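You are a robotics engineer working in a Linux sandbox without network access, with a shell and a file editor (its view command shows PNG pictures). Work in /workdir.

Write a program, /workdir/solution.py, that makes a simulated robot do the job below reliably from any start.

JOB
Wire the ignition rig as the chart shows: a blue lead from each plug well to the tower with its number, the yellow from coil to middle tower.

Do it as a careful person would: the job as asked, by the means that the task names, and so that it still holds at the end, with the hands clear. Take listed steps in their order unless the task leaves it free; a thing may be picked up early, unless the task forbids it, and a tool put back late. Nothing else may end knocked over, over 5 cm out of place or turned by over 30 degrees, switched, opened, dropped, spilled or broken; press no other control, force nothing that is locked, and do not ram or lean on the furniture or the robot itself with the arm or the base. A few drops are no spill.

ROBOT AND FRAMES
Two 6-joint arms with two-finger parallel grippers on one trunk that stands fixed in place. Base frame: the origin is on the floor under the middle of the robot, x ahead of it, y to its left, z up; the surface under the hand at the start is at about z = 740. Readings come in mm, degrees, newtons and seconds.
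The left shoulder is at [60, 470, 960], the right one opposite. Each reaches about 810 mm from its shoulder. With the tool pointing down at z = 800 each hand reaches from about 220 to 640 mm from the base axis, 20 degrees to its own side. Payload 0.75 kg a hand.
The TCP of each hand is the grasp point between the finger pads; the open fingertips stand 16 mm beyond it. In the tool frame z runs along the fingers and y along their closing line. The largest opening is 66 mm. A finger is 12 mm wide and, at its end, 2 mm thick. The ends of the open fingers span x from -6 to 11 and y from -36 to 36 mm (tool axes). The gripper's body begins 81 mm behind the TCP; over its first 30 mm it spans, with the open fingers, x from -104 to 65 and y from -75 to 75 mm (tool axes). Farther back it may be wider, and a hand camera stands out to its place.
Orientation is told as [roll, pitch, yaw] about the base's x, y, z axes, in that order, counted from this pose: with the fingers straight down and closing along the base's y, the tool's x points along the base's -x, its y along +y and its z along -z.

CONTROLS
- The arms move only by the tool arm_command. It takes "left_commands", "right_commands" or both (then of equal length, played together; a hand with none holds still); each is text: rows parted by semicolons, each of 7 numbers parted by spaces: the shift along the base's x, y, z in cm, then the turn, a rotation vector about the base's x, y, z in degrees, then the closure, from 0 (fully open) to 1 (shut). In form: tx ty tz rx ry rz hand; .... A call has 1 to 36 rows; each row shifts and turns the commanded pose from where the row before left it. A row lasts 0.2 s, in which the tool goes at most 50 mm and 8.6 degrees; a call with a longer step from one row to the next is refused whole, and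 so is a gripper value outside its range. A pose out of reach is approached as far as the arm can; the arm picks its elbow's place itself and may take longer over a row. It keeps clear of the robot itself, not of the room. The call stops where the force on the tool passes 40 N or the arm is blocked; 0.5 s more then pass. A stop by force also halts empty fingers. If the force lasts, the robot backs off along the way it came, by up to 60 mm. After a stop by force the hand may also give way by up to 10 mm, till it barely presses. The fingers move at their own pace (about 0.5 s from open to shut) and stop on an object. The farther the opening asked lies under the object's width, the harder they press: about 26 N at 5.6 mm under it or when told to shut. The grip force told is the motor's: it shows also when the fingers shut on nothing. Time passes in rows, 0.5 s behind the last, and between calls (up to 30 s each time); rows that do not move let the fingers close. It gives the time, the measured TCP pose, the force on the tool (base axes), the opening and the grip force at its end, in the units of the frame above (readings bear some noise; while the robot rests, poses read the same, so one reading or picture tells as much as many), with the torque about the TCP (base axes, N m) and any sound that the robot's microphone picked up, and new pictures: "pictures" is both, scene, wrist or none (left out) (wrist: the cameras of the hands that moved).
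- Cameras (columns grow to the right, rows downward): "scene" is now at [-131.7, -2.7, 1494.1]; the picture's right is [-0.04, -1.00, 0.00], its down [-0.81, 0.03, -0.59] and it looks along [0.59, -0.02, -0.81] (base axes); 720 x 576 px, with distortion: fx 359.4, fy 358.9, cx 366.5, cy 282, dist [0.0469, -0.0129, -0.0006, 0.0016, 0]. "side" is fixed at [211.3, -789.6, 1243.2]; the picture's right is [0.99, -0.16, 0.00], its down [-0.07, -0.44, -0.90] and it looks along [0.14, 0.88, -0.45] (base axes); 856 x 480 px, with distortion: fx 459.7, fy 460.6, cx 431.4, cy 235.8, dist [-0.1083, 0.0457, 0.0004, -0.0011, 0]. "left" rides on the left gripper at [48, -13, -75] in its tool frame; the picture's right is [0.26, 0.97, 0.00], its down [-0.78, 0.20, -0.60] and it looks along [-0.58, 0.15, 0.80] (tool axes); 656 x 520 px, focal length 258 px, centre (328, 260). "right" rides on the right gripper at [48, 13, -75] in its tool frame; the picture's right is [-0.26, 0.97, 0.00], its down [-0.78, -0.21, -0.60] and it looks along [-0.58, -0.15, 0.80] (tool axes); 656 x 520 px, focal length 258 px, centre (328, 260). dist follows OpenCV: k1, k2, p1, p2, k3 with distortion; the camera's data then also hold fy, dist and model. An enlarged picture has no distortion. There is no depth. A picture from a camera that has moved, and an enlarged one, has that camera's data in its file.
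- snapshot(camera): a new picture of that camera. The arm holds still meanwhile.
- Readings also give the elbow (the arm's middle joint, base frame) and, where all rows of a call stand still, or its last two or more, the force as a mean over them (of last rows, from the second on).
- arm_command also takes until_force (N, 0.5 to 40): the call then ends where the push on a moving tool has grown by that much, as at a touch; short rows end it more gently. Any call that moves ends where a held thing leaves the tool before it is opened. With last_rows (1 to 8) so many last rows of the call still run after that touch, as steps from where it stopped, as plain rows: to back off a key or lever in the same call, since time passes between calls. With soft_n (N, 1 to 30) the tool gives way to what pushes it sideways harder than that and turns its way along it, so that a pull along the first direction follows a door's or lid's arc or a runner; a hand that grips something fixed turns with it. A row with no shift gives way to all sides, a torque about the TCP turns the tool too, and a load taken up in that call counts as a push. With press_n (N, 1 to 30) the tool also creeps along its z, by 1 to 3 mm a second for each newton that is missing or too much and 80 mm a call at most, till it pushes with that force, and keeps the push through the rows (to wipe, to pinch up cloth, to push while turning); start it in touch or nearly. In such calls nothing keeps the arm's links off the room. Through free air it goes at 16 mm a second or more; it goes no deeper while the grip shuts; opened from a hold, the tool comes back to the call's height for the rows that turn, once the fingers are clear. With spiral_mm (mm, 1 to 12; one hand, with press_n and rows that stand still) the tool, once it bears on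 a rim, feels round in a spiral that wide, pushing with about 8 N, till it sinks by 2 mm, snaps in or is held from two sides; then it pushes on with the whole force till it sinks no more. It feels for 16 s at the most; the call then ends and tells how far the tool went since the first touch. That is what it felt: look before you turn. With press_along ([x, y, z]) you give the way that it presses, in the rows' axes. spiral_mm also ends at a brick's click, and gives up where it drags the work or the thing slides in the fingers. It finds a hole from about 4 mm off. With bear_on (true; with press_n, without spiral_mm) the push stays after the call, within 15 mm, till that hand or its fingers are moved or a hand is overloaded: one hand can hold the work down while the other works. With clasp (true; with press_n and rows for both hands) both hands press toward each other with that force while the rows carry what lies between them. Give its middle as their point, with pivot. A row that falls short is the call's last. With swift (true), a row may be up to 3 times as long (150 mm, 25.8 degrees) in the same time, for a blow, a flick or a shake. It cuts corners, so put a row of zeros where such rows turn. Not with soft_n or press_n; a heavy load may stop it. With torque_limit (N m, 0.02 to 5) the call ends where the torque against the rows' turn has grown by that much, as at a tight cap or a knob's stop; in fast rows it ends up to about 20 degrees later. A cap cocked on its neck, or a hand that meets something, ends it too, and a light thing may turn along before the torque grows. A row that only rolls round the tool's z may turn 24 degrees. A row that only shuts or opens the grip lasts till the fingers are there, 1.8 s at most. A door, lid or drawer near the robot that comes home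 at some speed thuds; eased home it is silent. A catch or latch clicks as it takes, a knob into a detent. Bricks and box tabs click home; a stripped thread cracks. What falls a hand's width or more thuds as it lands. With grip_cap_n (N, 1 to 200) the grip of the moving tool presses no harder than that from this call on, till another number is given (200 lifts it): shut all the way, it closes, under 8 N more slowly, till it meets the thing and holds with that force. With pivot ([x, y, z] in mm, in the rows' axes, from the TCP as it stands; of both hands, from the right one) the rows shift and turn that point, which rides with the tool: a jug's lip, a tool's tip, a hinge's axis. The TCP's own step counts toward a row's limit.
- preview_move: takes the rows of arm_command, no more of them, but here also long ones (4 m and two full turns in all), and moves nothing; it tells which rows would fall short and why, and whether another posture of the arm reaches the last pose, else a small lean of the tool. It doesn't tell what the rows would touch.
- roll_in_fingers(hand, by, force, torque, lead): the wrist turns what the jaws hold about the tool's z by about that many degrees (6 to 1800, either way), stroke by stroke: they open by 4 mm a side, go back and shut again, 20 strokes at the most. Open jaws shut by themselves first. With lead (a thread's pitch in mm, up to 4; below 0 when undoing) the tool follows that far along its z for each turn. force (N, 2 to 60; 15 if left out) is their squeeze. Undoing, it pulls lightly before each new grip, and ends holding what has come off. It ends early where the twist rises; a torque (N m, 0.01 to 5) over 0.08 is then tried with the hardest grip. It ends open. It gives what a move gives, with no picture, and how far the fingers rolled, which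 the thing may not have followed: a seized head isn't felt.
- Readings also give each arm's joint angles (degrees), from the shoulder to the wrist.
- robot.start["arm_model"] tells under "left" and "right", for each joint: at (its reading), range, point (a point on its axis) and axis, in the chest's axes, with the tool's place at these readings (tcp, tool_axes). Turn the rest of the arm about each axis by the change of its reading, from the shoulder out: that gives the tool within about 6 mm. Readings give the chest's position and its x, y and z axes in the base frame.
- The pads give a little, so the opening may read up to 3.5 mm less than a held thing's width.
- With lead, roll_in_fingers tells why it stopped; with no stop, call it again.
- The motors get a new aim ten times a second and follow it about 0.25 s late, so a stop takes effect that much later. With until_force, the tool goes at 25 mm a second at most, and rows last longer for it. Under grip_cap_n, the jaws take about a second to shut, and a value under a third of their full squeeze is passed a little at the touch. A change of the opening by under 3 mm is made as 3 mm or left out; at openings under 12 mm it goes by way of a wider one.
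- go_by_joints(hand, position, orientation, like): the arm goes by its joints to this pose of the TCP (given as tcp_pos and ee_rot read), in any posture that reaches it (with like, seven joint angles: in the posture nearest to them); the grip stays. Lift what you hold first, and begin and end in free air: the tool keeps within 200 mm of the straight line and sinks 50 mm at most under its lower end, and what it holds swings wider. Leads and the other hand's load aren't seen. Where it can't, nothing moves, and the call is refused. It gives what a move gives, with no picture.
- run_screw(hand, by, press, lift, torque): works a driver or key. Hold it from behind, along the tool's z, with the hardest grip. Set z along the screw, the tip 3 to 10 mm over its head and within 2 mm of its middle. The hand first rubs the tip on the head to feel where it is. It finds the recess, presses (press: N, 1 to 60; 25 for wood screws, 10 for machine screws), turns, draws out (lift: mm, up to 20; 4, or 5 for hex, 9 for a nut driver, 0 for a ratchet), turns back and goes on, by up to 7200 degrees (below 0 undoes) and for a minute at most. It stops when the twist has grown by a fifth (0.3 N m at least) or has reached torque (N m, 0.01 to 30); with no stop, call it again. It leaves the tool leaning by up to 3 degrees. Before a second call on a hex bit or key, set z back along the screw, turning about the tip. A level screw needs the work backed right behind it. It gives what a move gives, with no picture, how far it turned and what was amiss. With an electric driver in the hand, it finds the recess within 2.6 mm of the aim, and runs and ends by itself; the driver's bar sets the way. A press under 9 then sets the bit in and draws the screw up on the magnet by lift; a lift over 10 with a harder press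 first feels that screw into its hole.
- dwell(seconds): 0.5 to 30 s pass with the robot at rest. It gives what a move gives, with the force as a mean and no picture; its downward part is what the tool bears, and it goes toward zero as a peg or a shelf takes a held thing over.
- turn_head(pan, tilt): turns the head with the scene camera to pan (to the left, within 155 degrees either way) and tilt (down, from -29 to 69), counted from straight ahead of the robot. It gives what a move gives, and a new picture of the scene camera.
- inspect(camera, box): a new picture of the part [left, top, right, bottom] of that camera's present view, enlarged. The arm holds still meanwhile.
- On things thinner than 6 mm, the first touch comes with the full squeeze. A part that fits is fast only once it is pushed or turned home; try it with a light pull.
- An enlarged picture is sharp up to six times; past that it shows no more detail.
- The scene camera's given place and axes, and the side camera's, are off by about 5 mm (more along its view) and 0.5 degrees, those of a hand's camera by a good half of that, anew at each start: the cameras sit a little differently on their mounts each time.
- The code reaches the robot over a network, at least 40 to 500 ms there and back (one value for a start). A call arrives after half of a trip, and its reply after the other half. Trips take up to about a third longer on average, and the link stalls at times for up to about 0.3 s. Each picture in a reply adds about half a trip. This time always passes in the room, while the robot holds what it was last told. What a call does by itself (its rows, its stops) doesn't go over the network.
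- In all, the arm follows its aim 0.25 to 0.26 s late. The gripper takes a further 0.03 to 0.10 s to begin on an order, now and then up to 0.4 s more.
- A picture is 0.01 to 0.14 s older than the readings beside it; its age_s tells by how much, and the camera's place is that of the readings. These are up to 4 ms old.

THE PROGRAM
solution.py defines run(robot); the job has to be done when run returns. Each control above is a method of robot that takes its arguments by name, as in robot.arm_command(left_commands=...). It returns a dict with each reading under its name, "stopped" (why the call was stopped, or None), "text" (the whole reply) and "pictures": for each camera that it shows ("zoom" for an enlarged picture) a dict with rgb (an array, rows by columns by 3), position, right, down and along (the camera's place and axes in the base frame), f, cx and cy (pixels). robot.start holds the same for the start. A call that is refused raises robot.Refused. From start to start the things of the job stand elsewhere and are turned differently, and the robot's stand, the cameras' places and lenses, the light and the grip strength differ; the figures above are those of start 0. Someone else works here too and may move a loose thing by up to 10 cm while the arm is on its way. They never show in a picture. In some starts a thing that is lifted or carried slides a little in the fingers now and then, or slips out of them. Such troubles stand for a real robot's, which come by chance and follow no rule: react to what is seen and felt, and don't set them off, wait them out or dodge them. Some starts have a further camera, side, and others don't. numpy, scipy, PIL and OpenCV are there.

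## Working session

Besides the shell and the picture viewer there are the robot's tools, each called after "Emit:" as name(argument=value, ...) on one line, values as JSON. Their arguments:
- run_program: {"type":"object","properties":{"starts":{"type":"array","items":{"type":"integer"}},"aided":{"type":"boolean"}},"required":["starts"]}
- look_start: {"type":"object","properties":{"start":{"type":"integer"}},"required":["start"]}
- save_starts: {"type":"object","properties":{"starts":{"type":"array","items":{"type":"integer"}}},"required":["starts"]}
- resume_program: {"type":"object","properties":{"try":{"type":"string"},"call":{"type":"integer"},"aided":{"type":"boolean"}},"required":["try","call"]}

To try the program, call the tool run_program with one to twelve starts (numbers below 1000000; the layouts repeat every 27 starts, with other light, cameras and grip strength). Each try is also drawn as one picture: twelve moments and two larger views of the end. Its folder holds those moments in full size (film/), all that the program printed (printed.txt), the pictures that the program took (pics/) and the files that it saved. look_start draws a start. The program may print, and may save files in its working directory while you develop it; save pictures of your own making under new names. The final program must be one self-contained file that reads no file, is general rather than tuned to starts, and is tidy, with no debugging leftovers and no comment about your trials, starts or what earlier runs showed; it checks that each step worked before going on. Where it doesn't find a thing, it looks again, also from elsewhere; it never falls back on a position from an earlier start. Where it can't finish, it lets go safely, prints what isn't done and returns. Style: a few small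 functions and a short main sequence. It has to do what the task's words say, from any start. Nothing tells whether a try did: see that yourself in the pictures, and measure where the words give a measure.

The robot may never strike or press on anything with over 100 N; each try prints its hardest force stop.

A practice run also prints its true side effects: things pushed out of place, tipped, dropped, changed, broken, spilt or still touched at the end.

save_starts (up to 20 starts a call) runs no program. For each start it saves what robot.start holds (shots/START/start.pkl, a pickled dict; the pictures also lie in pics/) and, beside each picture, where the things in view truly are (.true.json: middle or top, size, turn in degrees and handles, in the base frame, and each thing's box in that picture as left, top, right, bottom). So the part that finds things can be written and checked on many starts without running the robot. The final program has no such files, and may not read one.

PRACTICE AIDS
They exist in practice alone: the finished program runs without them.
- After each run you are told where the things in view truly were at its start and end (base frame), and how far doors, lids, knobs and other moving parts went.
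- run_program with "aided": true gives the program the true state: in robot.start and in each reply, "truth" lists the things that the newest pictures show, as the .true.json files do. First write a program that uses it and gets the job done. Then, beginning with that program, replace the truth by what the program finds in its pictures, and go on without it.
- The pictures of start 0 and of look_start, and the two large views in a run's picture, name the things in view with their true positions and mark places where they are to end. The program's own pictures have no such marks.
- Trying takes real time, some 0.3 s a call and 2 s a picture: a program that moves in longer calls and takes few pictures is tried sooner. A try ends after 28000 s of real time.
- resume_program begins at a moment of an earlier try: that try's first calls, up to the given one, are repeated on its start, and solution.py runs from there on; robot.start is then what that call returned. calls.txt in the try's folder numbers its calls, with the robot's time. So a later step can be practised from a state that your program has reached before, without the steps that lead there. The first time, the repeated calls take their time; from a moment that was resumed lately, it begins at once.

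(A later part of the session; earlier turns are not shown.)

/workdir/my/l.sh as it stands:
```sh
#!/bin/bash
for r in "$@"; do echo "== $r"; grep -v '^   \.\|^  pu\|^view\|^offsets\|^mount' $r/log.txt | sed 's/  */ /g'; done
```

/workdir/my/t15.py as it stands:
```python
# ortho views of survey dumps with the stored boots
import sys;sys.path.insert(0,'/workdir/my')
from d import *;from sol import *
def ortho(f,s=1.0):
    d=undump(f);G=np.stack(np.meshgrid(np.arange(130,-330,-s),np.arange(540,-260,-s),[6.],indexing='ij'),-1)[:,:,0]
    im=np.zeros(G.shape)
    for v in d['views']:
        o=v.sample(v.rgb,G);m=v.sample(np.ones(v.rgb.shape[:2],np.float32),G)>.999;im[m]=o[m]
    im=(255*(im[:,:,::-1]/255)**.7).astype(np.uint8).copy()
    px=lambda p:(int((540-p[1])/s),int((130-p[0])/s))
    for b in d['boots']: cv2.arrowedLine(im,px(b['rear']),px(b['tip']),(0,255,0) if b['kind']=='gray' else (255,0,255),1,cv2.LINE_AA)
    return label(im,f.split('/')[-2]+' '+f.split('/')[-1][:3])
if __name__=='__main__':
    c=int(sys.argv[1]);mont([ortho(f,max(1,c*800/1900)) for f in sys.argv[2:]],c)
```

```bash
cd /workdir && rm -rf src_032; cp -r src src_032; my/l.sh runs/032_start25 | grep -v "^doubts\|^held\|^SNAP\|^sight" | head -24 | cut -c1-200; python3 my/t15.py 3 $(ls runs/032_start25/*survey.pkl | head -6); my/l.sh runs/032_start2[134] | grep -B2 "EVENT\|TROUBLE" | cut -c1-210
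```

```text
== runs/032_start25
head [ 504.5 -119. 740.8] [ 0. 0. -0.3] 0.45
survey 11 2 yg(-66,-151)-89 bg(-107,-135)-95 bg(-203,-119)-88 bb(-217,370)90 bb(-178,340)90 bb(-54,352)83 yg(-85,177)104 bb(-270,361)92 bg(-155,-149)-86 bg(-251,-128)-87 bg(-255,182)74 bg(-191,95)-53
covers 0.41
survey 12 2 yg(-65,-151)-89 bg(-107,-135)-95 bb(-217,370)90 bg(-203,-119)-88 bb(-178,340)91 bb(-54,352)83 yg(-85,177)104 bb(-270,361)91 bg(-156,-149)-87 bg(-251,-128)-86 bg(-255,182)73 bg(-191,92)-54
take 13 left black [-56.1 349.9 10.1] off [-1.9 -2.2 1.7] yaw 85 pitch 1 q 0.41 [0.27, 0.34, -0.9]
take 14 right gray [-110.2 -134.9 10. ] off [-2.3 0.7 1.7] yaw -97 pitch 1 q 0.40 [-0.04, -0.35, -0.93]
check 2
survey 17 2 yg(-73,-89)-64 bb(-217,370)91 bb(-178,340)91 bg(-203,-120)-88 bb(-270,361)91 yg(-229,201)124 bg(-156,-149)-86 bg(-255,178)75 bg(-251,-128)-87 bg(-191,92)-56
take 18 left black [-178.9 339.1 9.3] off [-0.3 -1.4 0.8] yaw 92 pitch 1 q 0.44 [-0.01, 0.36, -0.93]
take 19 right gray [-157.6 -148.5 10.5] off [-1.6 1.1 2.1] yaw -87 pitch 1 q 0.42 [0.02, -0.36, -0.93]
check 4
survey 22 2 yg(-207,140)133 bb(-217,370)90 bg(-203,-120)-87 yg(-15,-119)-58 bb(-270,361)92 bg(-251,-128)-87 bg(-255,182)72
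take 23 right gray [-201.8 148.6 6.9] off [ 5.8 7.6 -1.7] yaw 108 pitch -23 q 0.19 None
TROUBLE a boot doesn't lie where it seemed to
survey 24 2 yg(-207,141)132 bb(-217,370)91 bg(-203,-120)-88 yg(-14,-120)-56 bb(-270,361)91 bg(-251,-128)-86 bg(-255,182)72
take 25 right gray [-200.3 150.5 8.5] off [ 7.5 9.5 -0.1] yaw 104 pitch -13 q 0.18 None
TROUBLE a boot doesn't lie where it seemed to
survey 26 2 yg(-207,141)133 bb(-217,370)91 bg(-203,-120)-88 yg(-15,-118)-58 bb(-270,361)92 bg(-251,-128)-87 bg(-255,182)72
TROUBLE a boot lies out of reach
survey 27 2 yg(-207,140)133 bb(-217,370)90 bg(-203,-120)-87 yg(-15,-118)-59 bb(-270,361)92 bg(-251,-128)-87 bg(-255,182)72
TROUBLE a boot lies out of reach
survey 28 2 yg(-207,141)133 bg(-203,-120)-87 bb(-217,370)90 yg(-15,-118)-59 bb(-270,361)92 bg(-251,-128)-86 bg(-255,182)72
TROUBLE a boot lies out of reach
SNAP 11 [15.4 -0.7 -1. ] [15.7 -0.5 -1.2]
sight 37 well 4 held [ 2.4 0.9 10. ] tilt 20 dtip [ 0.1 0.9 -0. ] 0.35 socket [ 1. -1. -1.2] 0.13 gap 17.60
EVENT 605.1 {'stopped': 'stopped in row 8 (left hand): the force on the tool passed its limit at 40 N (the readings are from after the stop); the commanded pose is now the 
--
SNAP 14 [15.3 -0.2 -0.1] [15.7 -0.2 -0.1]
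sight 48 well 1 held [3.2 0.9 9. ] tilt -1 dtip [ -3.1 0.7 -17.2] 0.33 socket [ 0.4 1. -3.1] 0.16 gap 17.20
TROUBLE a boot sits badly in the fingers
--
held [ 3.6 -0.8 10.4] 10.10
sight 27 tower middle held [ 4.3 -0.9 10.4] tilt -11 dtip [ 0.7 -0.6 -14.3] 0.35 socket [ 0.2 0.3 -0.8] 0.14 gap 15.30
TROUBLE a boot sits badly in the fingers
--
take 42 right gray [-238.6 -157.4 9.8] off [-3.8 1.8 1.4] yaw -89 pitch 1 q 0.39 [0.01, -0.48, -0.88]
held [ 2. -0.6 11.5] 10.00
EVENT 720.0 {'right hand out of reach, approached as far as the arm can': "row 1 (row 1: the arm would meet the robot's body; short by 4.0 mm and 0.0 degrees)"}
TROUBLE a hand was stopped on its way
--
held [ 2.2 1. 11.3] 11.20
take 40 right gray [-243.6 -131.1 8.3] off [-2.7 -0.3 -0.2] yaw -84 pitch 1 q 0.39 [-0.03, -0.48, -0.88]
EVENT 688.5 {'right hand out of reach, approached as far as the arm can': "row 1 (row 1: the arm would meet the robot's body; short by 8.0 mm and 1.0 degrees)"}
EVENT 690.3 {'right hand out of reach, approached as far as the arm can': "row 1 (row 1: the arm would meet the robot's body; short by 18.0 mm and 1.0 degrees)"}
held [10. 1. 25.7] 0.00
TROUBLE the fingers have missed a boot
```

View /workdir/my/a.png

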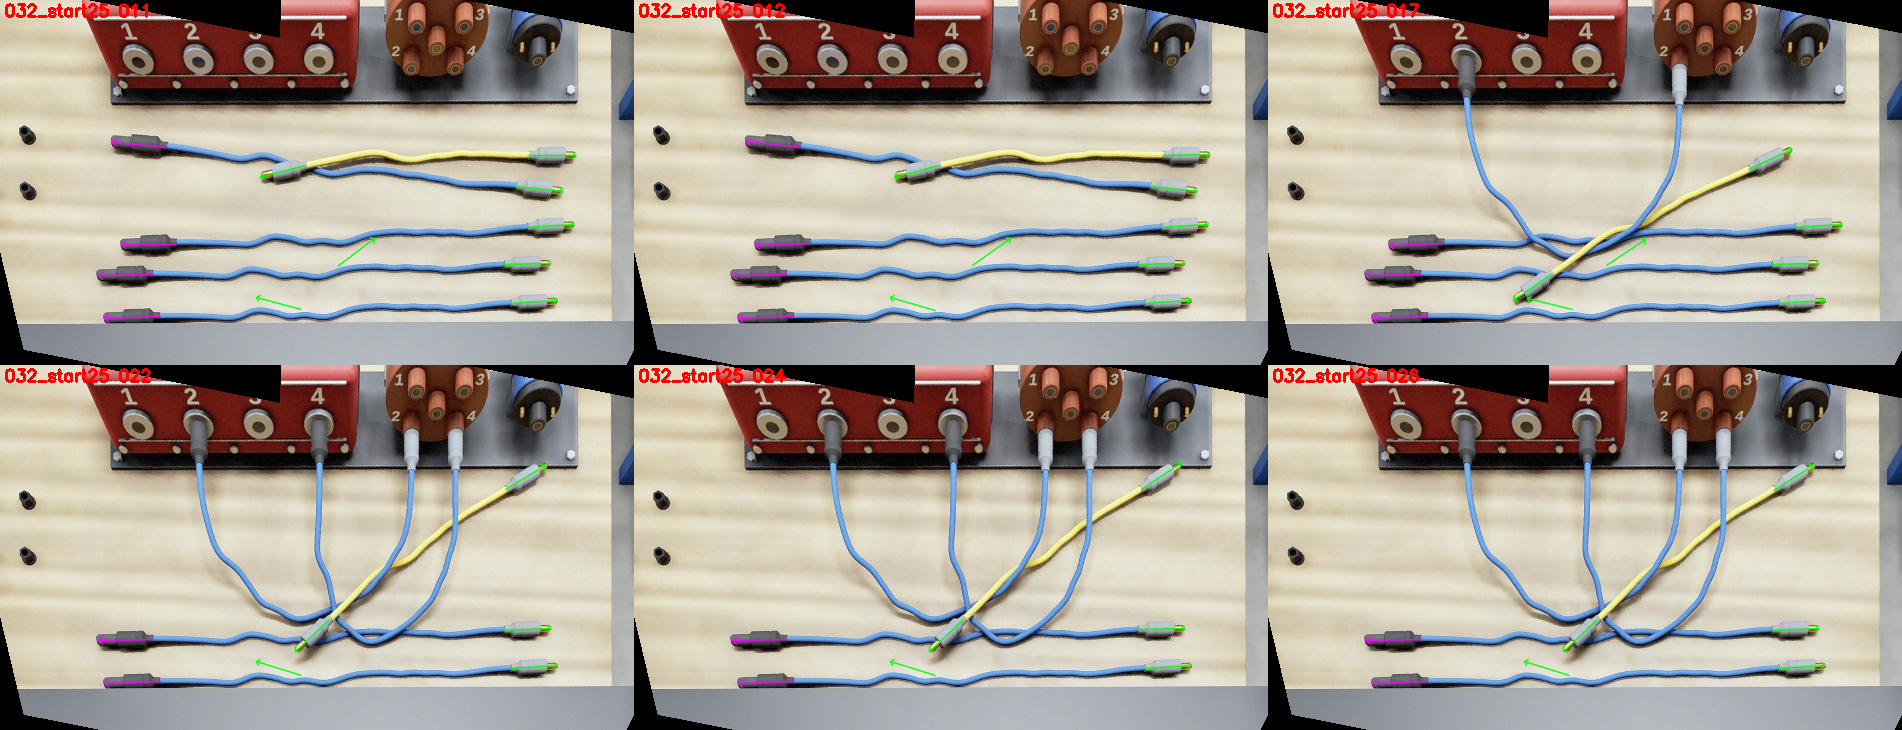

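```bash
cd /workdir && wc -l src/* && cat src/10_head* src/20_view*
```

```text
  131 src/10_head.py
  120 src/20_view.py
  297 src/30_arm.py
   61 src/40_boot.py
  194 src/50_survey.py
  266 src/60_handle.py
  262 src/70_job.py
 1331 total
"""Wires the ignition rig: four blue leads from the plug wells to their towers, the yellow one from the coil.

All places are in the rig's frame (mm): the origin is on the bench under the mouth of the middle tower,
x points into the rig, y to the left and z up. The cameras and the arms are calibrated against the rig.
"""
import contextlib
import copy
import itertools

import cv2
import numpy as np
from scipy.optimize import least_squares, linear_sum_assignment
from scipy.spatial.transform import Rotation

X, Y, Z = np.eye(3)
RANDOM = np.random.default_rng(0)

# The mouths of the sockets, numbered as on the chart.
SOCKETS = {name: np.array([0.0, y, z]) for name, (y, z) in {
    "well 1": (345, 64), "well 2": (275, 64), "well 3": (205, 64), "well 4": (135, 64),
    "tower 1": (26, 106), "tower 2": (26, 54), "tower 3": (-26, 106), "tower 4": (-26, 54),
    "tower middle": (0, 80), "coil": (-120, 64)}.items()}

# Round parts as (place along the axis, radius), from a socket's mouth or a boot's shoulder.
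SHAPES = {name: np.array(profile, float) for name, profile in {
    "well": [(0, 7.5), (0, 17), (5, 17)],
    "tower": [(0, 4.75), (0, 5.4), (0, 8.2), (1.2, 9.3), (18.5, 9.3)],
    "coil": [(0, 4.75), (0, 5.4), (0, 7.6), (1.5, 9.2), (22, 9.3)],
    "cap": [(18.5, 57.3), (60, 57.5)],
    "can": [(22, 25.2), (32, 25.2), (33, 27.5), (115.5, 27.5)],
    "black": [(-44, 4.3), (-36, 5), (-32, 9.5), (-1, 9.5), (0, 6.75), (23, 6.75), (26, 4.75)],
    "gray": [(-44, 4.3), (-36, 5), (-32, 8.5), (-1, 8.5), (0, 4), (12, 4), (15, 2)]}.items()}

# The trim strips of the rig's head and two edges of its plate; edges of an open finger in the tool's frame.
RIG_EDGES = [((4.2, 103, 111), (4.2, 377, 111)), ((4.2, 103, 39.7), (4.2, 377, 39.7)),
             ((0.5, -190, 3), (0.5, 400, 3)), ((0, -190, 7), (120, -190, 7))]
FINGER_EDGES = np.array([((12.2, 52, -10), (8.9, 33.8, 16)), ((7.8, 33, 16), (-1, 33, 16)), ((-1, 33, 16), (-9.8, 33, -35))])


# ---------------------------------------------------------------- geometry

def unit(v):
    return v / (np.linalg.norm(v, axis=-1, keepdims=True) + 1e-12)


def turn(degrees):
    """The rotation matrix of a rotation vector."""
    return Rotation.from_rotvec(degrees, degrees=True).as_matrix()


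def turn_of(matrix):
    return Rotation.from_matrix(matrix).as_rotvec(degrees=True)


def heading(yaw, pitch=0.0):
    yaw, pitch = np.broadcast_arrays(np.radians(yaw), np.radians(pitch))
    return np.stack([np.cos(yaw) * np.cos(pitch), np.sin(yaw) * np.cos(pitch), np.sin(pitch)], -1)


def yaw_of(v):
    return np.degrees(np.arctan2(v[..., 1], v[..., 0]))


def grid(*ranges):
    return np.array(list(itertools.product(*ranges)), float)


def inside(points, solid):
    """Which points lie in a round solid (profile, origin, axis)."""
    profile, origin, axis = solid
    along = (points - origin) @ axis
    radius = np.linalg.norm(points - origin - along[..., None] * axis, axis=-1)
    return radius < np.interp(along, *profile.T, left=0, right=0) - 0.15


def hidden(points, eye, solids):
    rays = points[:, None] + unit(eye - points)[:, None] * np.geomspace(1, 80, 30)[:, None]
    return np.any([inside(rays, solid).any(1) for solid in solids], 0)


def outline(solids, eye, spacing=2.0, before=()):
    """Points and tangents of the rims and flanks of round solids, as far as the eye sees them."""
    points, tangents = [], []
    for profile, origin, axis in solids:
        side = unit(np.cross(axis, eye - origin))
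        front = np.cross(side, axis)
        for along, radius in profile:
            angle = np.linspace(0, 2 * np.pi, int(min(6.3 * radius, 130) / spacing), endpoint=False)[:, None]
            points.append(origin + along * axis + radius * (np.cos(angle) * front + np.sin(angle) * side))
            tangents.append(np.cos(angle) * side - np.sin(angle) * front)
        for (s0, r0), (s1, r1) in zip(profile, profile[1:]):
            slope = (r1 - r0) / max(s1 - s0, 1e-6)
            cos = (r0 + slope * ((eye - origin) @ axis - s0)) / ((eye - origin) @ front)
            for sign in (-1, 1) if abs(cos) < 1 else ():
                out = cos * front + sign * np.sqrt(1 - cos ** 2) * side
                along = np.arange(s0 + spacing / 2, s1, spacing)[:, None]
                points.append(origin + along * axis + (r0 + slope * (along - s0)) * out)
                tangents.append(np.tile(axis + slope * out, (len(along), 1)))
    points, tangents = np.vstack(points), np.vstack(tangents)
    seen = ~hidden(points, eye, (*solids, *before))
    return points[seen], tangents[seen]


def socket_solid(name):
    return SHAPES[name.split()[0]], SOCKETS[name], X


def straight_edges(lines, spacing):
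    runs = [np.linspace(a, b, int(np.linalg.norm(b - a) / spacing) + 2)[1:-1] for a, b in np.array(lines, float)]
    return np.vstack(runs), np.vstack([0 * run + unit(run[1] - run[0]) for run in runs])


def rig_outline(eye):
    solids = [socket_solid(name) for name in SOCKETS]
    solids += [(SHAPES["cap"], SOCKETS["tower middle"], X), (SHAPES["can"], SOCKETS["coil"], X)]
    return [np.vstack(part) for part in zip(outline(solids, eye, 4.0), straight_edges(RIG_EDGES, 12))]


def search(score, start, spread, blurs, count=400):
    """Climbs score(candidates, blur) with a shrinking cloud of candidates, from coarse to fine."""
    start, spread = np.array(start, float), np.array(spread, float)
    cloud = RANDOM.normal(size=(6 * count, len(start)))
    for blur in blurs:
        values = score(start + cloud * spread, blur) - 0.002 * (cloud ** 2).sum(1)
        elite = cloud[np.argsort(-values)[:count // 8]]
        a, b, c = elite[RANDOM.integers(len(elite), size=(3, count))]
        cloud = np.vstack([elite, a + (b - c) * RANDOM.uniform(0.1, 0.8, (count, 1))])
    best = start + elite[0] * spread
    return best, score(best[None], blurs[-1])[0]


# ---------------------------------------------------------------- pictures

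class View:
    """A picture, with its camera's place (eye) and axes (columns: right, down, along)."""

    def __init__(self, picture, eye=None, axes=None):
        self.rgb = np.asarray(picture["rgb"], np.float32)
        self.f, self.centre = picture["f"], np.array([picture["cx"], picture["cy"]]) - 0.5
        told = np.array([picture["right"], picture["down"], picture["along"]]).T
        self.eye = np.array(picture["position"], float) if eye is None else eye
        self.axes = Rotation.from_matrix(told).as_matrix() if axes is None else axes
        self.fields = {}

    def within(self, pose):
        """The same view in the frame of a pose."""
        view = copy.copy(self)
        view.eye, view.axes = (self.eye - pose[0]) @ pose[1], pose[1].T @ self.axes
        return view

    def vivid(self):
        """The same view with its colours raised over its shading."""
        view = copy.copy(self)
        view.rgb, view.fields = 2 * self.rgb - 1.6 * self.rgb.mean(2, keepdims=True), {}
        return view

    def pixels(self, points):
        local = (points - self.eye) @ self.axes
        return local[..., :2] / np.maximum(local[..., 2:], 1) * self.f + self.centre

    def sample(self, image, points):
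        where = self.pixels(points).astype(np.float32)
        return cv2.remap(image, where, None, cv2.INTER_LINEAR)

    def box(self, points, most=6.0):
        """The part of the picture that shows the points, to be enlarged by at most so many times."""
        size = np.array(self.rgb.shape[1::-1])
        where = self.pixels(np.array(points, float).reshape(-1, 3))
        half = size / 2 * np.clip((np.ptp(where, axis=0) / size).max(), 1 / most, 1)
        middle = np.clip((where.min(0) + where.max(0)) / 2, half, size - half)
        return [int(round(v)) for v in (*(middle - half), *(middle + half))]

    def edges(self, blur):
        """The strength (0 to 1) and doubled direction of the edges, smeared by about blur pixels."""
        level = int(round(2 * np.log2(blur)))
        if not self.fields:
            smooth = cv2.GaussianBlur(self.rgb, (0, 0), 0.8)
            gx, gy = cv2.Scharr(smooth, -1, 1, 0) / 32, cv2.Scharr(smooth, -1, 0, 1) / 32
            size = np.sqrt((gx ** 2 + gy ** 2).sum(2)) + 1e-3
            floor = 1.5 + 0.02 * cv2.GaussianBlur(smooth.mean(2), (0, 0), 4) + cv2.GaussianBlur(size, (0, 0), 3)
            field = np.dstack([(gy ** 2 - gx ** 2).sum(2), -2 * (gx * gy).sum(2)])
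            self.fields["sharp"] = field / (size * (size + floor))[..., None]
        if level not in self.fields:
            sigma = 2 ** (level / 2)
            self.fields[level] = cv2.GaussianBlur(self.fields["sharp"], (0, 0), sigma) * np.float32(max(1, sigma) ** 0.5)
        return self.fields[level]

    def match(self, points, tangents, blur):
        """How well each point of each candidate outline lies on an edge of its direction."""
        way = unit(self.pixels(points + tangents) - self.pixels(points))
        field = self.sample(self.edges(blur), points)
        return field[..., 0] * (way[..., 0] ** 2 - way[..., 1] ** 2) + field[..., 1] * 2 * way[..., 0] * way[..., 1]


def register(view, shift, angle, coarse):
    """Corrects the view's pose so that the rig's outline lies on the picture; gives the quality of the fit."""
    points, tangents = rig_outline(view.eye)

    def score(poses, blur):
        turns = turn(poses[:, 3:])
        return view.match((points - view.eye - poses[:, None, :3]) @ turns + view.eye, tangents @ turns, blur).mean(1)

    best, quality = search(score, np.zeros(6), [*shift, *angle], np.geomspace(coarse, 0.7, 26), 200)
    view.eye, view.axes = view.eye + best[:3], turn(best[3:]) @ view.axes
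    return quality


class Head:
    """The scene camera. It finds the rig; origin and turned give the rig's frame in the robot's."""

    def __init__(self, robot):
        self.robot = robot
        self.view = View(robot.snapshot(camera="scene")["pictures"]["scene"])
        self.origin, self.turned = self.rough_place()
        self.view.eye, self.view.axes = (self.view.eye - self.origin) @ self.turned, self.turned.T @ self.view.axes
        close = self.look([(0, -200, 0), (0, 410, 0), (60, 410, 130)])
        points, tangents = rig_outline(close.eye)

        def score(places, blur):
            turns = turn(-places[:, 3:] * Z)
            return close.match(points @ turns + places[:, None, :3], tangents @ turns, blur).mean(1)

        place, _ = search(score, np.zeros(4), [10, 10, 1, 2], np.geomspace(6, 1, 16), 200)
        self.origin, self.turned = self.origin + self.turned @ place[:3], self.turned @ turn(place[3] * Z)
        close.eye, close.axes = (close.eye - place[:3]) @ turn(place[3] * Z), turn(-place[3] * Z) @ close.axes
        self.quality = register(close, [7] * 3, [0.5] * 3, 2)
        self.view.eye, self.view.axes = close.eye, close.axes

    def rough_place(self):
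        """Finds the rig by its red head and cap and its blue coil."""
        r, g, b = cv2.split(self.view.rgb + 8)
        red, blue = np.float32(r > 1.8 * np.maximum(g, b)), np.float32(b > 1.5 * r)
        head, cap = range(110, 375, 20), range(-30, 31, 10)
        marks = [(red, 1, [(8, y, z) for y in head for z in (25, 85, 115)]),
                 (red, 1, [(x, y, z) for y in cap for x, z in ((18, 35), (18, 80), (50, 126))]),
                 (red, -1, [(x, y, z) for y in head for x, z in ((-5, 0), (90, 125))]),
                 (red, -1, [(x, y, z) for y in cap for x, z in ((-5, 0), (80, 130))]),
                 (red, -1, [(30, y, z) for y in (-75, 76, 405) for z in (50, 70, 90)]),
                 (blue, 0.5, [(x, -120, 85) for x in (40, 50, 95, 105)])]
        places = grid(range(350, 700, 8), range(-330, 100, 8), [740], range(-12, 13, 3))
        turns = turn(-places[:, 3:] * Z)
        place = places[np.argmax(sum(
            weight * self.view.sample(cv2.GaussianBlur(mask, (0, 0), 2), points @ turns + places[:, None, :3]).mean(1)
            for mask, weight, points in marks))]
        return place[:3], turn(place[3] * Z)

    def look(self, points):
        picture = self.robot.inspect(camera="scene", box=self.view.box(points))["pictures"]["zoom"]
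        return View(picture, self.view.eye, self.view.axes)
```

```bash
cd /workdir && cat src/70_job*
```

```text
# ---------------------------------------------------------------- the job

# The lower towers come first, as the chart asks.
ORDER = [("tower 2", "well 2"), ("tower 4", "well 4"), ("tower middle", "coil"), ("tower 1", "well 1"), ("tower 3", "well 3")]
FRONT = -275.0  # here a lifted lead is clear of the loops of the plugged ones
SPAN = 328.0  # from one boot of the slack yellow lead to the other


class Job:
    """Each step gives True once its part is done, and is tried again till then."""

    def __init__(self, robot):
        self.robot, self.plugged = robot, set()
        self.left, self.right = self.arms = Arm(robot, "left"), Arm(robot, "right")
        self.pans = itertools.cycle((0, 12, -12))
        self.couples = []  # where the boots of each blue lead have been seen
        _JOB.append(self)  # DEBUG
        self.rests = {}  # where each hand lays its boot down if a step fails
        self.misses = []  # where a boot couldn't be taken

    def persist(self, step, times):
        for _ in range(times):
            try:
                if step():
                    self.rests = {}
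                    return True
            except (Failed, self.robot.Refused) as trouble:
                print(f"Setback: {trouble}.")
                log('TROUBLE', trouble)  # DEBUG
                with contextlib.suppress(self.robot.Refused):
                    self.clear_hands()
        return False

    def clear_hands(self):
        for arm in self.arms:
            if not arm.holds():
                let_go(arm)
        self.put_down()

    def put_down(self):
        if any(arm.holds() for arm in self.arms):
            lay({arm: self.rests[arm] for arm in self.arms if arm.holds()}, self.plugged)

    def find_rig(self):
        park(*self.arms)
        self.head = Head(self.robot)
        log('head', self.head.origin, turn_of(self.head.turned), self.head.quality)  # DEBUG
        if self.head.quality < 0.3:
            self.robot.turn_head(pan=next(self.pans), tilt=52)
            raise Failed("the rig is not to be seen")
        for arm in self.arms:
            calibrate(arm, self.head)
            rise(arm)
            park(arm)
        return True

    def survey(self, colour=None):
        """Looks over the bench, and also from above if a boot of that colour's leads is missing."""
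        head = self.head
        survey = Survey(head.view.eye, self.plugged)
        platform = apparent((np.array([170, 0, 833]) - head.origin) @ head.turned, head.view.eye)
        for ys in ((-270, 190), (90, 520)):
            survey.add(head.look(grid((-305, 50), ys, [0])), (BENCH - platform) @ head.turned[0] > 0)
        for arm, y in ((self.right, -110), (self.left, 340)):
            if survey.lacks(colour):
                arm.opening = OPEN
                travel({arm: overhead(arm, (np.array([-160, y, 0]), attitude(0, -12)), 270)}, 45)
                tcp, axes = arm.pose
                shown = arm.shows((BENCH.reshape(-1, 3) + 12 * X - tcp) @ axes).reshape(BENCH.shape[:2])
                survey.add(arm.look(), shown & (BENCH[..., 0] < -90) & (np.abs(BENCH[..., 1] - y) < 260))
                park(arm)
        log('survey', dump('survey', [v for v, _ in survey.views], shown=[np.packbits(s) for _, s in survey.views], plugged=set(self.plugged), boots=[b.__dict__ for b in survey.boots]), len(survey.views), ' '.join('%s%s(%d,%d)%d' % (b.colour[0], b.kind[0], *b.place[:2], yaw_of(b.axis)) for b in survey.boots))  # DEBUG
        return survey

    def can_take(self, arm, boot, tilts=TILTS):
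        missed = sum(np.linalg.norm(boot.place - place) < 15 for place in self.misses)
        return missed < 2 and grasp_axes(arm, boot, self.plugged, tilts) is not None

    def take(self, arm, boot, tilts=TILTS):
        self.misses.append(boot.place)
        take(arm, boot, self.plugged, tilts)
        self.misses.pop()

    def connect(self, arm, name):
        plug(arm, name)
        self.plugged.add(name)

    def check(self):
        """Looks whether the boots that have snapped in are still in their sockets."""
        for ys in ((-150, 60), (100, 380)):
            view = self.head.look(grid((-60, 20), ys, (30, 120))).vivid()
            self.plugged -= {name for name in self.plugged if ys[0] < SOCKETS[name][1] < ys[1] and not looks_plugged(view, name)}
        log('check', len(self.plugged))  # DEBUG

    def yellow_lead(self, survey):
        """The left and the right boot of the loose yellow lead."""
        boots = survey.ends("yellow", "gray")[:2] or survey.overhanging("yellow")
        if not boots:
            raise Failed("the yellow lead is not to be seen")
        return sorted(boots if len(boots) > 1 else [*boots, survey.far_end(*boots)], key=lambda boot: -boot.place[1])

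    def blue_leads(self, survey, begun=()):
        """The blue leads that are loose or begun, as (black boot, gray boot), those nearest to the rig first."""
        blacks, grays = ([boot for boot in begun if boot.kind == kind] + survey.ends("blue", kind) for kind in ("black", "gray"))
        doubts = np.zeros((len(blacks), len(grays)))
        for i, black in enumerate(blacks):
            for j, (doubt, _) in enumerate(survey.link(black, grays)):
                doubts[i, j] = doubt - 4 * any(np.abs(seen - (black.place, grays[j].place)).max() < 15 for seen in self.couples)
        log('doubts', doubts.round(1).tolist())  # DEBUG
        leads = [(blacks[i], grays[j]) for i, j in zip(*linear_sum_assignment(np.minimum(doubts, 18))) if doubts[i, j] < 18]
        self.couples += [np.array([black.place, gray.place]) for black, gray in leads]
        if survey.lacks("blue") or len(leads) < sum(f"well {number}" not in self.plugged for number in range(1, 5)):
            paired = [boot for lead in leads for boot in lead]
            for boot in (boot for boot in blacks + grays if boot not in paired):
                end = survey.far_end(boot)
                if all(np.linalg.norm(end.place - other.place) > 32 for other in paired):
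                    leads.append((boot, end) if boot in blacks else (end, boot))
        return sorted(leads, key=lambda lead: -lead[0].place[0] - lead[1].place[0])

    def uppermost_first(self, survey, leads):
        """The leads, with each that lies across another put before it."""
        courses, order = {lead: survey.course(*lead) for lead in leads}, list(leads)
        for a, b in itertools.combinations(leads, 2):
            ends = crossing(courses[a], courses[b]), crossing(courses[b], courses[a])
            if ends[0] is not None and ends[1] is not None and order.index(a) < order.index(b):
                view = self.head.look(np.vstack(ends)[:, None] + grid((-20, 20), (-20, 20), [0]))
                log('crossing', dump('x', view, a=courses[a], b=courses[b]), ends[0].mean(0), sheen(view, ends[0]), sheen(view, ends[1]))  # DEBUG
                if sheen(view, ends[1]) > 1.4 * sheen(view, ends[0]):
                    order.insert(order.index(a), order.pop(order.index(b)))
        return order

    def tug(self, arm, boot, rest, height=130.0):
        """Pulls a lead by one boot, which is lifted that high and laid down at the rest."""
        log('tug', arm.side, rest)  # DEBUG
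        self.rests = {arm: rest}
        self.take(arm, boot, ANY_TILTS)
        draw_back(arm)
        lift([arm], height)
        lay(self.rests, self.plugged)

    def fetch(self, survey, lead, tilts):
        """Lifts a lead by both its boots (left, right). If one is hard to get at or is turned back, the lead is pulled
        away from there by the other instead. False if neither can be taken."""
        boots = dict(zip(self.arms, lead))
        handy = {arm: arm.sign * boot.axis[1] > -0.4 and self.can_take(arm, boot, tilts) for arm, boot in boots.items()}
        if all(handy.values()) and lead[0].place[1] - lead[1].place[1] > 220:
            for arm, boot in boots.items():
                self.take(arm, boot, tilts)
            lift(self.arms)
            return True
        for arm, other in sorted(zip(self.arms, lead[::-1]), key=lambda choice: not handy[choice[0]]):
            rest = survey.spot(-205 if other.place[0] > -140 else -85, 120 + 310 * arm.sign, 90 * arm.sign)
            if self.can_take(arm, boots[arm], ANY_TILTS) and np.linalg.norm(rest[0] - boots[arm].place) > 50:
                self.tug(arm, boots[arm], rest)
                return True
        return False

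    def ready_yellow(self):
        """Lays the yellow lead so that the lower leads can be taken, and won't cover its right boot once they are in."""
        survey = self.survey("yellow")
        left, right = self.yellow_lead(survey)
        lower = np.vstack([X] + [survey.course(*lead) for lead in self.uppermost_first(survey, self.blue_leads(survey))[:2]])
        log('covers', on_bench(survey.charts["yellow"], lower[None]).max())  # DEBUG
        if on_bench(survey.charts["yellow"], lower[None]).max() > 0.7 or not self.can_take(self.right, right, ANY_TILTS):
            places = grid(range(-246, -49, 2), range(-190, -149, 5), [0])
            apart = np.abs(places[:, :1] - lower[lower[:, 1] < 230, 0]).min(1)
            place = survey.roomiest(places, -90, 0.4 * np.minimum(apart, 55) - 0.02 * np.linalg.norm(places - (-110, -165, 0), axis=1))
            while place[1] < 0 and not self.left.reaches((place + (0, SPAN - 10, 130), attitude(90, 30))):
                place = place + 10 * Y
            self.rests = {self.left: (place + SPAN * Y, 90), self.right: (place, -90)}
            log('lane', place)  # DEBUG
            self.fetch(survey, (left, right), ANY_TILTS)
            self.put_down()
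        elif right.place[1] > -130 or right.place[0] > -38 or not self.can_take(self.right, right):
            self.tug(self.right, right, survey.spot(np.clip(right.place[0], -215, -78), -165, -90))
        else:
            return True
        return False

    def wire_next(self):
        """Works on the first lead that isn't in at both ends."""
        names = next(names for names in ORDER if not self.plugged.issuperset(names))
        begun = [seated(name) for name in names if name in self.plugged]
        if names[0] not in self.plugged and any(SOCKETS[name][2] > SOCKETS[names[0]][2] + 20 for name in self.plugged):
            raise Failed(f"{names[0]} is covered by the leads above it")
        if "coil" in names:
            self.wire_yellow(begun, next(name for name in names if name not in self.plugged))
        else:
            self.wire_blue(begun, *names)
        self.check()
        return len(self.plugged) == len(SOCKETS)

    def wire_yellow(self, begun, name):
        arm = self.right
        if begun:
            self.rests = {arm: (np.array([-125, -262, 0]), -95)}
            self.take(arm, self.survey().far_end(*begun))
            lift([arm], 100)
        else:
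            left, right = self.yellow_lead(self.survey("yellow"))
            self.rests = {arm: (np.array([-110, -165, 0]), -90)}
            self.take(arm, right if self.can_take(arm, right) or not self.can_take(arm, left) else left)
            draw_out(arm)
            self.rests = {arm: (np.array([-90, 165, 58]), 90)}
        try:
            self.connect(arm, name)
        except Failed:
            if arm.holds() and not begun:
                draw_in(arm)
            raise
        self.rests = {}

    def wire_blue(self, begun, tower, well):
        survey = self.survey("blue")
        leads = self.uppermost_first(survey, [lead for lead in self.blue_leads(survey, begun) if set(begun) <= set(lead)])
        leads.sort(key=lambda lead: all(np.linalg.norm(boot.place - place) > 30 for boot in lead for place, _ in self.rests.values()))
        for black, gray in leads:
            lane = np.clip((black.place[0] + gray.place[0]) / 2, -215, -190 if self.plugged else -85)
            self.rests = {self.left: survey.spot(lane, 395, 90), self.right: survey.spot(lane, -85, -90)}
            if begun:
                arm, boot = (self.left, black) if gray in begun else (self.right, gray)
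                self.take(arm, boot)
                lift([arm])
            if begun or self.fetch(survey, (black, gray), TILTS):
                break
        else:
            self.pull_free(survey, leads)
        if self.right.holds() and self.left.holds():
            self.carry(SOCKETS[tower])
        for arm, name in ((self.right, tower), (self.left, well)):
            if arm.holds():
                self.connect(arm, name)
                del self.rests[arm]

    def pull_free(self, survey, leads):
        """Lifts one boot of a blue lead so high that the other comes away from where it can't be taken."""
        for arm, boot in (choice for lead in leads for choice in zip(self.arms, lead)):
            if self.can_take(arm, boot, ANY_TILTS):
                self.tug(arm, boot, survey.spot(-225, 120 + 310 * arm.sign, 90 * arm.sign), HANG)
                return
        self.misses = []
        raise Failed("no blue lead can be taken")

    def carry(self, tower):
        """Brings the blue lead in the hands before the rig, around and over the leads that are in."""
        if self.plugged:
            middle = np.mean([arm.pose[0][1] for arm in self.arms])
            travel({arm: arm.holding(np.array([FRONT, middle + 230 * arm.sign, HIGH]), 90 * arm.sign) for arm in self.arms}, 20)
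        travel({self.right: self.right.holding(np.array([-90, tower[1] - 20, HIGH]), 0),
                self.left: self.left.holding(np.array([-90, tower[1] + 340, HIGH]), 25)}, 20)


def run(robot):
    job = Job(robot)
    if job.persist(job.find_rig, times=6):
        job.persist(job.ready_yellow, times=5)
        job.persist(job.wire_next, times=24)
    job.survey("blue")  # DEBUG
    missing = [name for name in SOCKETS if name not in job.plugged]
    print("Not plugged: " + ", ".join(missing) if missing else "All five leads are plugged in.")
```

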